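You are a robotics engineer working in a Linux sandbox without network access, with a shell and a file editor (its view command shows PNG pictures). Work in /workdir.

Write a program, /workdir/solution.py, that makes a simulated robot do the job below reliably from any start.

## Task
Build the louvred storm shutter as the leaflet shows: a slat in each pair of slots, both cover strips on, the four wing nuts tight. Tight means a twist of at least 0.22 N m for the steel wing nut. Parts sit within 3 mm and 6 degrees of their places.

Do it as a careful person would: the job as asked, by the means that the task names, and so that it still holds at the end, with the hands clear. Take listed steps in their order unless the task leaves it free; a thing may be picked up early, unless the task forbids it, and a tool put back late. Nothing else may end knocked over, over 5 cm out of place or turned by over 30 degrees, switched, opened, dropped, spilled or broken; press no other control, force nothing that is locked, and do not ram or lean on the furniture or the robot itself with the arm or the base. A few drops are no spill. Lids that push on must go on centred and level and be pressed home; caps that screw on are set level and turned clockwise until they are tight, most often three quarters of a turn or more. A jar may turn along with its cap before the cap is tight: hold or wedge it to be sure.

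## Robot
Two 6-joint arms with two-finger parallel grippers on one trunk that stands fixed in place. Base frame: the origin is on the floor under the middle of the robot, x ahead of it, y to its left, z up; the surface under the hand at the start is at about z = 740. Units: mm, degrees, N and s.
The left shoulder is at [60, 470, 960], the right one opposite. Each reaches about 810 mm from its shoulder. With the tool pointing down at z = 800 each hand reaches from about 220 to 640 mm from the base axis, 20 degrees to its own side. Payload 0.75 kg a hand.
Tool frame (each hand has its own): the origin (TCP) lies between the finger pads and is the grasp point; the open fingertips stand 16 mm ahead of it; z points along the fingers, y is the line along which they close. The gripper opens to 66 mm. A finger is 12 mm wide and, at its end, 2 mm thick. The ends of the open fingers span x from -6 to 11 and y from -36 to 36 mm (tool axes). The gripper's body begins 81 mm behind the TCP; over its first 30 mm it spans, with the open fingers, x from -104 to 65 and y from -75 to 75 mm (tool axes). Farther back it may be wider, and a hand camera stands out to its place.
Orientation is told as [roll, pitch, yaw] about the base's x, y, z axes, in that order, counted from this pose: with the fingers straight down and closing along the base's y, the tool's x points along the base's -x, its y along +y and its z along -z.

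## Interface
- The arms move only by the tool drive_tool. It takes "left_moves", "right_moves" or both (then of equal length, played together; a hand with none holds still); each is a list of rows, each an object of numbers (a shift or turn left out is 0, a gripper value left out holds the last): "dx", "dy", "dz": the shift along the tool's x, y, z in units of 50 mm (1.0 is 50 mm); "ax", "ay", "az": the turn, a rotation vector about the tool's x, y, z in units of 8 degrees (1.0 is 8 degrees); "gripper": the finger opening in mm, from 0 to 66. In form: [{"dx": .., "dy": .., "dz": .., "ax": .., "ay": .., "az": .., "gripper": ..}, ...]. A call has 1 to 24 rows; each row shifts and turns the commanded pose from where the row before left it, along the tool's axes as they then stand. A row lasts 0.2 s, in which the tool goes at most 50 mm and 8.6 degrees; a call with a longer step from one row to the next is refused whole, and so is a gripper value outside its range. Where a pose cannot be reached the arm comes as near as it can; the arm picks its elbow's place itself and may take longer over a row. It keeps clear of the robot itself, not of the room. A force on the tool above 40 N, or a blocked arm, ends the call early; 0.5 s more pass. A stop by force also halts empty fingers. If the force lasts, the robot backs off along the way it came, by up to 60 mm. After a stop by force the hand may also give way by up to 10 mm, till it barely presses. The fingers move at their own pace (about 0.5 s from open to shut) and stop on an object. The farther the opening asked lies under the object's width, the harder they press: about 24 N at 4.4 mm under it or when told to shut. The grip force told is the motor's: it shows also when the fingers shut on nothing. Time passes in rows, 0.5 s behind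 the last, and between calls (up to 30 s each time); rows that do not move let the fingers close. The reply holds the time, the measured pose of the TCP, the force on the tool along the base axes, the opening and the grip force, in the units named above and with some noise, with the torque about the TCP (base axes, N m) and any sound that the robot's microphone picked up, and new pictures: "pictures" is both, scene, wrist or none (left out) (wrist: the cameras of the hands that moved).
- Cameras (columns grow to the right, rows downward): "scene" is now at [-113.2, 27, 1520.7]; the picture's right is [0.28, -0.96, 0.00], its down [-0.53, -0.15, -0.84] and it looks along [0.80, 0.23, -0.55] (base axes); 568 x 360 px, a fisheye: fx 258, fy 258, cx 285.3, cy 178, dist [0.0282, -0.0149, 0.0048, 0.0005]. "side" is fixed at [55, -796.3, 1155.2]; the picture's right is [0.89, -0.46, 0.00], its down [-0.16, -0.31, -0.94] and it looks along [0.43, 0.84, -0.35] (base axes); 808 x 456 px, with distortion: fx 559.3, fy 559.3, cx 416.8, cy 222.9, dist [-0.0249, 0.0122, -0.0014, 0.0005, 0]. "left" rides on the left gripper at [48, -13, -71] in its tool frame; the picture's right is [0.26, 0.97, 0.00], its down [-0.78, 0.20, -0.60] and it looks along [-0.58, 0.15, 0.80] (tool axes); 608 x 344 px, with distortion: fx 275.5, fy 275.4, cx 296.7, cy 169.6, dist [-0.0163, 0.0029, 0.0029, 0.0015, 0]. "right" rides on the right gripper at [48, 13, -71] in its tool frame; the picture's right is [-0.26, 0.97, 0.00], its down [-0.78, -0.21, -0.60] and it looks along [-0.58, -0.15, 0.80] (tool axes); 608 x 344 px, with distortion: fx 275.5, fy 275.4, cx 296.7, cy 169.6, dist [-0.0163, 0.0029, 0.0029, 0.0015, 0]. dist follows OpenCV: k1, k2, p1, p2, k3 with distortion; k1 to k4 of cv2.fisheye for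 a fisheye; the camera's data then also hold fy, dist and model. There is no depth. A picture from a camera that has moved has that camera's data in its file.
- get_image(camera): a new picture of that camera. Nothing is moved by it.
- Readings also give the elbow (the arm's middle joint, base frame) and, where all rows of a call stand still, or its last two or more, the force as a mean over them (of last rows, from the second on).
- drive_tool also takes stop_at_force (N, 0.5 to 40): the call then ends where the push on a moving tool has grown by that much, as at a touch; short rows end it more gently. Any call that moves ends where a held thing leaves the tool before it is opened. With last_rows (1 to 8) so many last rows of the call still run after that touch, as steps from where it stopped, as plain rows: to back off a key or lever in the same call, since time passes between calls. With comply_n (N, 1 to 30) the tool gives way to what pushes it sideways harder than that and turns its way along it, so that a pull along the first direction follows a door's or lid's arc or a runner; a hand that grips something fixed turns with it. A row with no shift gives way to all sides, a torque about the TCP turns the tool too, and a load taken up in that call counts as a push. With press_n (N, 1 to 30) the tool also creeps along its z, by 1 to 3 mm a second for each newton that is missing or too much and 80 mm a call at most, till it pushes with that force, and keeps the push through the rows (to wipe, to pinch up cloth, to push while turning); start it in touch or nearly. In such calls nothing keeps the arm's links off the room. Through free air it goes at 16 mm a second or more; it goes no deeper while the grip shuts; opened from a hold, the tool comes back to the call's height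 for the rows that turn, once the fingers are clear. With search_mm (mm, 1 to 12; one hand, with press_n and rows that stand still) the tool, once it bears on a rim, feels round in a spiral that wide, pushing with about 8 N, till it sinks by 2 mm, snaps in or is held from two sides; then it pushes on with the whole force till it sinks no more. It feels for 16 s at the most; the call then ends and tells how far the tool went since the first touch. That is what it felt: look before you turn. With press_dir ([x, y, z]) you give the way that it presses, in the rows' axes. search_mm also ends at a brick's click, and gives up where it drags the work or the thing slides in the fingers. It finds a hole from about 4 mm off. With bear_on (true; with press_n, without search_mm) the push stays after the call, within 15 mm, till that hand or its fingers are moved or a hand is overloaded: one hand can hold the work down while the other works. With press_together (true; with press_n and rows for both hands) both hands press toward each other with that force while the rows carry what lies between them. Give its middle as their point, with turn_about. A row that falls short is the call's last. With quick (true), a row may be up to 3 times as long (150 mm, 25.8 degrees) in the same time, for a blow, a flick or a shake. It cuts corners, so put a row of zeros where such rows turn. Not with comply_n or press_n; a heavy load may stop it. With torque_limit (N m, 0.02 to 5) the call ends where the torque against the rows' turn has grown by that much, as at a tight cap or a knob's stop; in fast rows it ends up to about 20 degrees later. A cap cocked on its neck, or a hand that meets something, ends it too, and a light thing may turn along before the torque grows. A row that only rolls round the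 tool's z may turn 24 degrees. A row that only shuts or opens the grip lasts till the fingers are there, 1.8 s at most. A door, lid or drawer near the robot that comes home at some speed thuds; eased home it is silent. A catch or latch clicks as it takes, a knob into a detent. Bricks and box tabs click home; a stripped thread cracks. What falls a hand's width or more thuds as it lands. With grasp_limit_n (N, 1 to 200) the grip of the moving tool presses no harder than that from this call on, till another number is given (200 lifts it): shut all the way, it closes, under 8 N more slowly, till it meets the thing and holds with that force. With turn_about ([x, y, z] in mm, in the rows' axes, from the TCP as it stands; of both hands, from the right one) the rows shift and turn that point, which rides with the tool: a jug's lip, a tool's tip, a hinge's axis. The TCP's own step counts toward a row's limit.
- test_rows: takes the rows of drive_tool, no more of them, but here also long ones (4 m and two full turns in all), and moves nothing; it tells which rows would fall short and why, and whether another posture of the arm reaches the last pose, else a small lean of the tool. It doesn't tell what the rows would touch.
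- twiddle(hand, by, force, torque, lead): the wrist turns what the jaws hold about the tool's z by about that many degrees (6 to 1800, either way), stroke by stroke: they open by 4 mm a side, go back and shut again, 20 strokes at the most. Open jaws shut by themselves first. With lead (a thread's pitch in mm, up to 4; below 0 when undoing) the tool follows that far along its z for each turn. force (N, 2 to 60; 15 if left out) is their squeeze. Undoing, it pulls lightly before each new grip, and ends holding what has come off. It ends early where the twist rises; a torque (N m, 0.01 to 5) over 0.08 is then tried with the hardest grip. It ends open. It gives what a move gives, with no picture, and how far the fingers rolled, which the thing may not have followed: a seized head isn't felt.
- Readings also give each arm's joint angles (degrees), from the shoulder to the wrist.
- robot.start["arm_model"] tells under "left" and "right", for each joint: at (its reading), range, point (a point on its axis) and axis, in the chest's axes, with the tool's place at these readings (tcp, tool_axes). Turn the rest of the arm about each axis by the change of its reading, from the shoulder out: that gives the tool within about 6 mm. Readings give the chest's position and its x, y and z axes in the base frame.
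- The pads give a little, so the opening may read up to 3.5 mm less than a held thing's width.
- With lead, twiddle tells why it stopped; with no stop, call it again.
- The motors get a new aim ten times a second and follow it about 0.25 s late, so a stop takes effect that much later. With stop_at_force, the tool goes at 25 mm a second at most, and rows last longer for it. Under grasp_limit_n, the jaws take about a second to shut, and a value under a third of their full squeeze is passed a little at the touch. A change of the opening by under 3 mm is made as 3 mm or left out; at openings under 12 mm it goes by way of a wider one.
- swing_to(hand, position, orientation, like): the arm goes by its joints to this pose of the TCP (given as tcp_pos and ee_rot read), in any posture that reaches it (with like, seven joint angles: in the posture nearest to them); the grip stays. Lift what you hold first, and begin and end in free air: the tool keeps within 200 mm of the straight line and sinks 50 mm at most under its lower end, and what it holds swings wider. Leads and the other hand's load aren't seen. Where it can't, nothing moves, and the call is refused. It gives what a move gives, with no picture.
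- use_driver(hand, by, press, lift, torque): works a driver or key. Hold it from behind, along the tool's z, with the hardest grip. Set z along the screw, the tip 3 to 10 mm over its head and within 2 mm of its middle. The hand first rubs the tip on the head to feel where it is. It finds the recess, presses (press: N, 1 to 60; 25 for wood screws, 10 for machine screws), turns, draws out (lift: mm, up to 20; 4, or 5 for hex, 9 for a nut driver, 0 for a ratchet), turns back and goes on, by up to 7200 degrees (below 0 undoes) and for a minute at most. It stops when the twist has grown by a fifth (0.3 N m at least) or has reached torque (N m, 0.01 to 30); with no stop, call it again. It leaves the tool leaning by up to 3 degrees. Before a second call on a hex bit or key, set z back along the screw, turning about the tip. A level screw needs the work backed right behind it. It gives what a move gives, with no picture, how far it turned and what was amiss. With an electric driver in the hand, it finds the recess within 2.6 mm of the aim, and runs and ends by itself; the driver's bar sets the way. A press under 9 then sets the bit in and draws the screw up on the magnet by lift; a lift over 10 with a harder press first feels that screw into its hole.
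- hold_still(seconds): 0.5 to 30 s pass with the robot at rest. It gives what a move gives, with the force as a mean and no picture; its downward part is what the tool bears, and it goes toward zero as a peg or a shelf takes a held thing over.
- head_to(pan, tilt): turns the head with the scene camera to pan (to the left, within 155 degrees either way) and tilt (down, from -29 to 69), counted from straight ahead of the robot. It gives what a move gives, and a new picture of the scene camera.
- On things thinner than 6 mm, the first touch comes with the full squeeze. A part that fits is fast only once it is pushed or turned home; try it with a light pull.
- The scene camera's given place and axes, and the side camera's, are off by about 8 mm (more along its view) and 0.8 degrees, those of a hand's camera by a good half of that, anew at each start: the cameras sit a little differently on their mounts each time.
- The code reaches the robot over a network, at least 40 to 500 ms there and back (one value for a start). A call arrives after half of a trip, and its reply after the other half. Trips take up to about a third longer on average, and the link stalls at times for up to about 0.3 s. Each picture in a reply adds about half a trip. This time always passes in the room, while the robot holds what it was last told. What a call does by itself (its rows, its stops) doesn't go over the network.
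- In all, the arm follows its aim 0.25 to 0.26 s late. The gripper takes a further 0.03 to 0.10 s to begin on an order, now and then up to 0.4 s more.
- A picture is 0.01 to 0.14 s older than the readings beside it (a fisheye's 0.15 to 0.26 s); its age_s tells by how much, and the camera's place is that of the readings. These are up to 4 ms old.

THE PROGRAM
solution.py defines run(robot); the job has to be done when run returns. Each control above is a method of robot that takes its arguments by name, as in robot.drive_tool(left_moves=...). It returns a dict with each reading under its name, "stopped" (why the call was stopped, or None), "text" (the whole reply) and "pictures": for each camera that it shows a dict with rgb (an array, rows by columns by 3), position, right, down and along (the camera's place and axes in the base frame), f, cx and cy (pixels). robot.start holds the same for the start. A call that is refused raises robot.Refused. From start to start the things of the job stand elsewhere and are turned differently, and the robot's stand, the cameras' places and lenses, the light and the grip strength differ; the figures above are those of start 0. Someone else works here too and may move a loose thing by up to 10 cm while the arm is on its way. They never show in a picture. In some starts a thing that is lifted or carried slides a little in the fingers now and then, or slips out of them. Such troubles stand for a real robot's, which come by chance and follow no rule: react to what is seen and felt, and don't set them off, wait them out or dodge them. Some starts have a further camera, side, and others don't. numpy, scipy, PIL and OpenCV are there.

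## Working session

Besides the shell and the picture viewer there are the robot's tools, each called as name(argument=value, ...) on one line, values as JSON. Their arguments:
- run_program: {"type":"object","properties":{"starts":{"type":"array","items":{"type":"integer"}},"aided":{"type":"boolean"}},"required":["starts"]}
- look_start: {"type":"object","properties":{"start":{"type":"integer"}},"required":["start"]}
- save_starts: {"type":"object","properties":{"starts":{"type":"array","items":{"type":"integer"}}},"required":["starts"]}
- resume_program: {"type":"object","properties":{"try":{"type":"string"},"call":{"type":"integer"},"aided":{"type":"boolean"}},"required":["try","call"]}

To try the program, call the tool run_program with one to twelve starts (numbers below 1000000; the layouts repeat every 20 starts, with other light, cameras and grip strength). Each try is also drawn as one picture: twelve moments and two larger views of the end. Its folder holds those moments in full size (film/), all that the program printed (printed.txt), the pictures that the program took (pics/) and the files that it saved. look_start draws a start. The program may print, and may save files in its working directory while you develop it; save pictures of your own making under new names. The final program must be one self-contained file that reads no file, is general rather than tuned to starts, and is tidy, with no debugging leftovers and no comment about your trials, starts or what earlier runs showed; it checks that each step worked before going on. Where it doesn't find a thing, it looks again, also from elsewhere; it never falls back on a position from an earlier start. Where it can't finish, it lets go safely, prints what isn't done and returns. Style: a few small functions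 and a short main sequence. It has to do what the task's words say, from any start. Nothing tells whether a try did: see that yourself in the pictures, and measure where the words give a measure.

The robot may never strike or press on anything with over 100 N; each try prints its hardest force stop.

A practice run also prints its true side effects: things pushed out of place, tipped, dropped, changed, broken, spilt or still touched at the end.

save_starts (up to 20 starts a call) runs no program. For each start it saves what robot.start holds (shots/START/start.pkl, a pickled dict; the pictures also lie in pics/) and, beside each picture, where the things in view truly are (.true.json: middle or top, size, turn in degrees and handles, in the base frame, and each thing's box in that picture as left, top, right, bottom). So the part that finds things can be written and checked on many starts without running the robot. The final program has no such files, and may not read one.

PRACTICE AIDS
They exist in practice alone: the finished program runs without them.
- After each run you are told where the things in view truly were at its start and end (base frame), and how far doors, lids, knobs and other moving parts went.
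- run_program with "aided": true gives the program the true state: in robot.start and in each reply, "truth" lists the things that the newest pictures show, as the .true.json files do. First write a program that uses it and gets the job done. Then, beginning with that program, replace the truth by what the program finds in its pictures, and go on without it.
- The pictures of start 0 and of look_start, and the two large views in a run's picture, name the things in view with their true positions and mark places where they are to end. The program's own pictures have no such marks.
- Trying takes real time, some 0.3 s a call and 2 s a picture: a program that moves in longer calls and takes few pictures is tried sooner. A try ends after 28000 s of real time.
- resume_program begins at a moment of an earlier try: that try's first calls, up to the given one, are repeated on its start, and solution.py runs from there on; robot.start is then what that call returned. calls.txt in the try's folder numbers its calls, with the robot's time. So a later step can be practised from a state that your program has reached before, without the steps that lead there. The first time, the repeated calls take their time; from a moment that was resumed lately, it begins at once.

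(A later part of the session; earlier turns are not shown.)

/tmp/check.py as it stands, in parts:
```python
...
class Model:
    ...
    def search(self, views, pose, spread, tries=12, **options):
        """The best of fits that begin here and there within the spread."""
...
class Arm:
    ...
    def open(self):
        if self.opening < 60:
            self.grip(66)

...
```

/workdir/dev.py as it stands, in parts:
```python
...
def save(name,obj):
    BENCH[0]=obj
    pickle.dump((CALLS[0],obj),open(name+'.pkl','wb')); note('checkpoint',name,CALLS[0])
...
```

```bash
cd /workdir && for s in 82 88; do ls runs/041_start$s/pics | grep png | wc -l; ls runs/041_start$s/pics | grep png | sort -n | tail -30 | tr '\n' ' '; echo; done; cat src/z_main*; sed -n 1,400p src/h_steps*
```

```text
177
1022_left.png 1026_left.png 1041_left.png 1056_right.png 1060_right.png 1164_left.png 1167_left.png 1399_left.png 1404_left.png 1409_right.png 1433_left.png 1437_left.png 1452_right.png 1455_right.png 1616_right.png 1621_right.png 1625_right.png 1646_left.png 1651_left.png 1682_left.png 1685_left.png 1762_left.png 1766_left.png 1772_right.png 1792_left.png 1795_left.png 1816_right.png 1820_right.png 1916_right.png 1919_right.png 
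170
996_left.png 999_left.png 1010_left.png 1036_right.png 1041_right.png 1058_left.png 1062_left.png 1139_left.png 1142_left.png 1148_right.png 1162_left.png 1166_left.png 1196_right.png 1200_right.png 1308_right.png 1311_right.png 1315_right.png 1334_left.png 1337_left.png 1356_left.png 1359_left.png 1463_left.png 1466_left.png 1472_right.png 1490_left.png 1494_left.png 1519_right.png 1522_right.png 1666_right.png 1671_right.png 


# ---------------------------------------------------------------- the job


def prepare(bench, robot):
    """Finds the frame, and then where the hands truly are."""
    for arm in bench.arms:
        arm.follow([arm.rest_posture], gripper=66)
    view, frame = find_frame(robot)
    leaflet = find_leaflet(view, frame)
    for arm in bench.arms:
        arm.base, arm.leaflet = inv(frame) @ arm.shoulder, leaflet
    for arm in bench.arms:
        if not any(calibrate(arm, seed) for seed in range(3)):
            raise Failed(f"the {arm.name} hand's views of the frame do not agree")


def persist(bench, step, place):
    """Tries a step until it works, and tells whether it did; with empty hands, each new try begins with a new look at the table."""
    for tries in range(4):
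        try:
            bench.whim = 1.5 * tries
            if (tries or not bench.loose) and not any(arm.load for arm in bench.arms):
                bench.survey()
            step(bench, place)
            return True
        except Failed as trouble:
            note("FAILED", step.__name__, place, trouble)
            print(f"A try has failed: {trouble}.")
    return False


def withdraw(bench):
    """Empties the hands and takes them clear of the work."""
    for arm in sorted(bench.arms, key=lambda arm: not arm.load):
        try:
            if arm.load:
                lay_aside(bench, arm)
            arm.park()
        except (Failed, arm.robot.Refused) as trouble:
            print(f"The {arm.name} hand is not clear: {trouble}.")


def run(robot):
    stages = [("slat", fit_slat, list(SLOTS)), ("cover strip", fit_strip, list(STRIPS)), ("wing nut", fit_nut, list(STUDS))]
    bench = Bench(robot)
    try:
        prepare(bench, robot)
        for name, step, places in stages:
            for place in places * 2:
                if place in places and persist(bench, step, place):
                    places.remove(place)
            if places:
                raise Failed(f"a {name} cannot be fitted")
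        print("The shutter is built.")
    except (Failed, robot.Refused) as trouble:
        undone = ", ".join(f"the {name} at {place}" for name, _, places in stages for place in places)
        print(f"Stopped, because {trouble}. Not done: {undone}.")
    withdraw(bench)


# ---------------------------------------------------------------- the steps

TWIST, PITCH = 0.4, 1.25


def carry(arm, *poses, step=3):
    arm.line(*(pose @ inv(arm.held) for pose in poses), step=step)
    note("carry", untwist(inv(poses[-1]) @ arm.load.pose), arm.force)


def is_seated(bench, part, spread, slant):
    """Whether a part shows at its place in the frame."""
    arm, views = bench.nearer_arm(part.pose), []
    for _ in range(2):
        views = [bench.view(arm, part, views, slant)]
        if part.kind is SLAT:
            bench.follow_frame(arm, views)
        fit = part.kind.fit(views, bench.frame @ part.pose, spread, (6, 4, 2.5, 2), bench.screens(arm, part))
        note("seated", part.kind.name, untwist(inv(bench.frame @ part.pose) @ fit.pose), fit.hits, fit.overall)
        sketch(views[0], [(part.kind, fit.pose)])
        if fit.overall > 0.6 and part.kind.apart(fit.pose, bench.frame @ part.pose) < (2.5 if part.kind is SLAT else 5):
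            return True
    return False


def release_home(bench, arm, seat, depth, spread, slant):
    """Lets the held part slide to its seat, and helps it with the shut fingers if it sticks."""
    part, way = Part(arm.load.kind, seat), arm.load.pose
    pushed = shift(*(bench.frame @ seat - way)[:3, 3]) @ way
    above, home = (pushed @ shift(z=depth + z) @ inv(arm.held) for z in (45, -3))
    let_go(arm)
    bench.built.append(part)
    for _ in range(3):
        if is_seated(bench, part, spread, slant):
            return
        note("NOT SEATED")
        arm.grip(0)
        arm.travel(above)
        arm.settle(above, 1)
        arm.line(home, above, step=4)
    bench.built.remove(part)
    raise Failed(f"the {part.kind.name} does not sit in its place")


def slat_paths(seat):
    """One end dips into its slot and leans on the slot's end; then the other end follows. The fingers stop short of the seat.
    The aim is a little low, since the slots' lower lips guide the slat in."""
    def at(end, aside, low, back, tilt):
        corner = shift(99 * end, 0, -24)
        return seat @ shift(aside * end, -low, back) @ corner @ turn(tilt * end * Y) @ inv(corner)

    stages = ((-2.5, 1.4, 90, 3.5), (-2.5, 1.4, 60, 3.5), (-2.5, 1.4, 46, 3.5), (4, 2.4, 46, 3.5), (3.5, 2.4, 44, 0))
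    return [Path([at(end, *stage) @ turn(flip * Z) for stage in (*stages, (1, 0, short, 0))], short - 25)
            for end in (1, -1) for short in (25, 30, 35) for flip in (0, 180)]


def strip_paths(x):
    """A strip that the arm cannot reach when level is rolled towards the robot."""
    return [Path([shift(x, 0, STUD_TOP + z) @ turn(-roll * Y) @ turn(yaw * Z) for z in (20, 2.5, -6 if roll else -19)], roll)
            for roll in (0, 6, 12, 17, 22) for yaw in (90, -90)]


def fit_slat(bench, slot):
    seat = shift(0, slot, 23.3) @ turn(45 * X)
    arm, (start, mouth, dipped, leaning, level, end) = line_up(bench, SLAT, slat_paths(seat))
    ok = steady(arm, mouth, 1)
    note("mouth", ok, untwist(inv(mouth) @ arm.load.pose))
    for stage in ((dipped,), (leaning, level), (end,)):
        carry(arm, *stage, step=2.5)
        if SLAT.apart(arm.load.pose, stage[-1]) > 9:
            break
    else:
        check_hold(bench, arm)
        note("in", untwist(inv(end) @ arm.load.pose))
        if SLAT.apart(arm.load.pose, end) < 9:
            return release_home(bench, arm, seat, 17, (0.3, 0.3, 3, 0.3, 1, 0.1), 25)
    carry(arm, arm.load.pose @ shift(z=25), start, step=6)
    raise Failed("the slat does not enter its slots")


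def feel_for(arm, mouth, stride):
    """Holds the part over its mouth, then over places round it, one after the other."""
    for angle in (None, None, 0, 120, 240, 60, 180, 300):
        pose = mouth if angle is None else shift(*turn(angle * Z)[:3, 0] * stride) @ mouth
        ok = steady(arm, pose, 0.6)
        note("mouth", angle, ok, untwist(inv(pose) @ arm.load.pose))
        if arm.load.kind.apart(arm.load.pose, pose) < 5:
            yield pose


def fit_strip(bench, x):
    arm, (start, mouth, end) = line_up(bench, STRIP, strip_paths(x))
    for pose in feel_for(arm, mouth, 0.9):
        carry(arm, shift(z=-9) @ pose, step=2.5)
        if (pose - arm.load.pose)[2, 3] > 5.5:
            carry(arm, end)
            check_hold(bench, arm)
            note("in", untwist(inv(end) @ arm.load.pose))
            if STRIP.apart(arm.load.pose, end) < 6:
                return release_home(bench, arm, shift(x, 0, FRAME_TOP) @ turn(90 * Z), 9.5, (1, 1, 3, 3, 1, 0.3), 70)
            break
    carry(arm, shift(z=25) @ arm.load.pose, start, step=6)
    raise Failed("the cover strip does not go onto its studs")


def nut_paths(stud):
    """The nut comes down on its stud and is turned a little, to catch the thread. It will be tight whole turns later,
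    so the hand should have room to turn it on from there."""
    stages = ((STUD_TOP + 22, 0), (STUD_TOP + 2.5, 0), (STUD_TOP, 30))
    return [Path([shift(*stud, z) @ turn((yaw - spin) * Z) for z, spin in (*stages, (STRIP_TOP + 1, end))], (60 - end) / 6)
            for yaw in range(0, 360, 10) for end in (60, 45, 30)]


def is_caught(arm):
    """Pulls lightly on a nut, and tells whether its thread holds it down."""
    low = arm.pose[2, 3]
    for _ in range(15):
        arm.nudge(2 * Z)
        note("  pull", arm.pose[2, 3] - low, arm.force)
        if arm.force[2] < -5.5 or arm.pose[2, 3] > low + 4:
            break
    return arm.force[2] < -5.5


def start_nut(bench, stud):
    arm, (start, mouth, *_) = line_up(bench, NUT, nut_paths(stud))
    for pose in feel_for(arm, mouth, 1.5):
        pressed = [shift(z=-6) @ pose @ turn(-spin * Z) for spin in range(0, 31, 5)]
        carry(arm, pressed[0], step=2)
        carry(arm, *pressed[1:])
        low = arm.load.pose
        note("low", (inv(bench.frame) @ low)[:3, 3])
        if is_caught(arm):
            carry(arm, low)
            nut = Part(NUT, shift(*stud, STUD_TOP - 1) @ turn(heading((inv(bench.frame) @ low)[:2, 0]) * Z))
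            let_go(arm)
            bench.built.append(nut)
            return nut
        carry(arm, shift(z=7) @ low)
    carry(arm, start)
    raise Failed("the wing nut does not catch its thread")


def find_on_stud(bench, nut):
    """Looks whether a nut sits on its stud, and how high."""
    arm, views, best = bench.nearer_arm(nut.pose), [], 0
    for _ in range(4):
        views = [*views[-1:], bench.view(arm, nut, views[-1:], 60)]
        if len(views) == 2:
            bench.follow_frame(arm, views)
            guesses = [shift(*nut.pose[:2, 3], z) @ turn(yaw * Z) for z in (STRIP_TOP + 1, STUD_TOP - 2) for yaw in range(0, 180, 15)]
            screens = bench.screens(arm, nut)
            fits = [NUT.fit(views, bench.frame @ guess, (1.2, 1.2, 3, 1, 1, 10), (8, 5, 3, 2.5), screens) for guess in guesses]
            fit = max(fits, key=lambda fit: fit.hits)
            seen, best = inv(bench.frame) @ fit.pose, max(best, fit.share)
            note("on stud", untwist(inv(nut.pose) @ seen), seen[2, 3], heading(seen[:2, 0]) % 180, fit.hits, fit.share, fit.overall)
            sketch(views[1], [(NUT, fit.pose)])
            if fit.share > 0.6 and norm((seen - nut.pose)[:2, 3]) < 3:
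                nut.pose = shift(*nut.pose[:2, 3], np.clip(seen[2, 3], STRIP_TOP, STUD_TOP)) @ turn(heading(seen[:2, 0]) * Z)
                return
    if best < 0.45:
        bench.built.remove(nut)
    raise Failed("the wing nut does not show on its stud")


def arc_for(bench, nut):
    """The arm that can swing farthest round a nut with a finger on either side, and its tool's poses, 4 degrees apart."""
    found, foot = [], shift(*(bench.frame @ nut.pose)[:2, 3], STRIP_TOP + 4.5)
    for arm, lean, flip in itertools.product(bench.arms, (0, 12, 22, 30, 36, 41, 46, 51, 56), (0, 180)):
        pinch = shift(*np.array([-6, 0, 3.6]) * np.sin(np.radians(lean))) @ turn(lean * Y) @ turn(flip * Z) @ FINGERTIP
        circle = [foot @ turn(-yaw * Z) @ pinch for yaw in range(0, 360, 4)]
        usable, arc = [bench.suits(arm, pose, 54, nut) for pose in circle], []
        for pose, fits in zip(circle * 2, usable * 2):
            smooth = arc and abs(arm.joints_for(pose) - arm.joints_for(arc[-1])).max() < 20
            arc = [*arc[-69:], pose] if fits and smooth else [pose] * int(fits)
            if len(arc) > 8:
                found.append((4 * len(arc) - lean / 2 + min(arm.slack(arc[0]), arm.slack(pose), 20) / 8, arm, arc))
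    if not found:
        raise Failed("no hand can turn the wing nut")
    return max(found, key=lambda item: item[0])[1:]


def straddle(arm, pose):
    """Sets the open fingers down on either side of a nut."""
    arm.travel(shift(z=30) @ pose)
    arm.grip(54)
    arm.settle(shift(z=30) @ pose, 2)
    arm.line(pose, step=5)


def stroke(arm, arc, axis):
    """Pinches a nut and swings it along an arc, in small steps once it resists; tells whether it comes to the twist that is wanted."""
    postures, twists = np.array([arm.joints_for(pose) for pose in arc]), [0]
    ok = arm.settle(arc[0], 1.8, tries=10)
    note("  pinch", ok, len(arc), (arm.pose - arc[0])[:3, 3])
    if arm.grip(0) > 10:
        arm.follow([*postures[2:-1:2], postures[-1]], torque_limit=TWIST / 2)
    step = norm(postures - arm.q, axis=1).argmin()
    note("  swing", step, "torque" in (arm.reply["stopped"] or ""), untwist(inv(arm.pose_at(postures[step])) @ arm.pose), arm.opening, arm.grip_force, arm.torque, arm.force)
    for q in postures[step + 1:]:
        if arm.opening < 10 or min(twists[-2:]) > TWIST:
            break
        arm.follow([q])
        twists.append(arm.torque + np.cross((arm.pose[:3, 3] - axis) @ arm.base[:3, :3] / 1000, arm.force)[2])
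        note("  tw", len(twists) - 1, 0, untwist(inv(arm.pose_at(q)) @ arm.pose), arm.opening, arm.grip_force, arm.torque, twists[-1], arm.force)
    return min(twists[-2:]) > TWIST


def spin_home(bench, nut):
    """Turns a nut on, stroke by stroke, and tells whether it has come tight. The first pinch is placed so as not to undo it."""
    (arm, arc), place = arc_for(bench, nut), bench.frame @ nut.pose
    first = np.argmax([abs(wrap(heading(place[:2, 0]) - heading(pose[:2, 1]) - 120, 180)) < 40 for pose in arc[:-5]])
    note("arc", arm.name, len(arc), arc[0][:3, 2], first)
    straddle(arm, arc[first])
    for _ in range(round(120 * ((nut.pose[2, 3] - STRIP_TOP) / PITCH + 1.5) / len(arc))):
        if tight := stroke(arm, arc[first:], place[:3, 3]):
            break
        first = 0
        if arm.opening < 10:
            straddle(arm, arc[0])
        else:
            arm.grip(54)
            arm.settle(arc[-1], 4.5)
            arm.follow([arm.joints_for(pose) for pose in (*arc[:0:-2], arc[0])])
    arm.grip(min(54, arm.opening + 12))
    arm.line(shift(z=30) @ arm.pose)
    return tight


def fit_nut(bench, stud):
    nut, tight = next((part for part in bench.built if norm(part.pose[:2, 3] - stud) < 1), None) or start_nut(bench, stud), False
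    for _ in range(6):
        find_on_stud(bench, nut)
        if tight and nut.pose[2, 3] < STRIP_TOP + 1.3:
            return
        tight = spin_home(bench, nut)
    raise Failed("the wing nut does not get tight")
```

```bash
cd /workdir && python - <<'E'
from PIL import Image, ImageDraw
sel={82:['1433_left','1437_left','1646_left','1651_left','1682_left','1685_left'],88:['1162_left','1166_left','1334_left','1337_left','1356_left','1359_left']}
import glob,re
for s in (82,88):
    fs=sorted(glob.glob(f'runs/041_start{s}/pics/*.png'),key=lambda f:int(re.search(r'/(\d+)_\w+.png',f)[1]))
    fs=fs[-36:]
    W,H=304,172
    im=Image.new('RGB',(W*6,H*6))
    for i,f in enumerate(fs):
        t=Image.open(f).resize((W,H)); ImageDraw.Draw(t).text((2,2),f.split('/')[-1],fill=(255,0,0)); im.paste(t,(i%6*W,i//6*H))
    im.save(f'v/end{s}.png')
E
```

```text
(no output)
```

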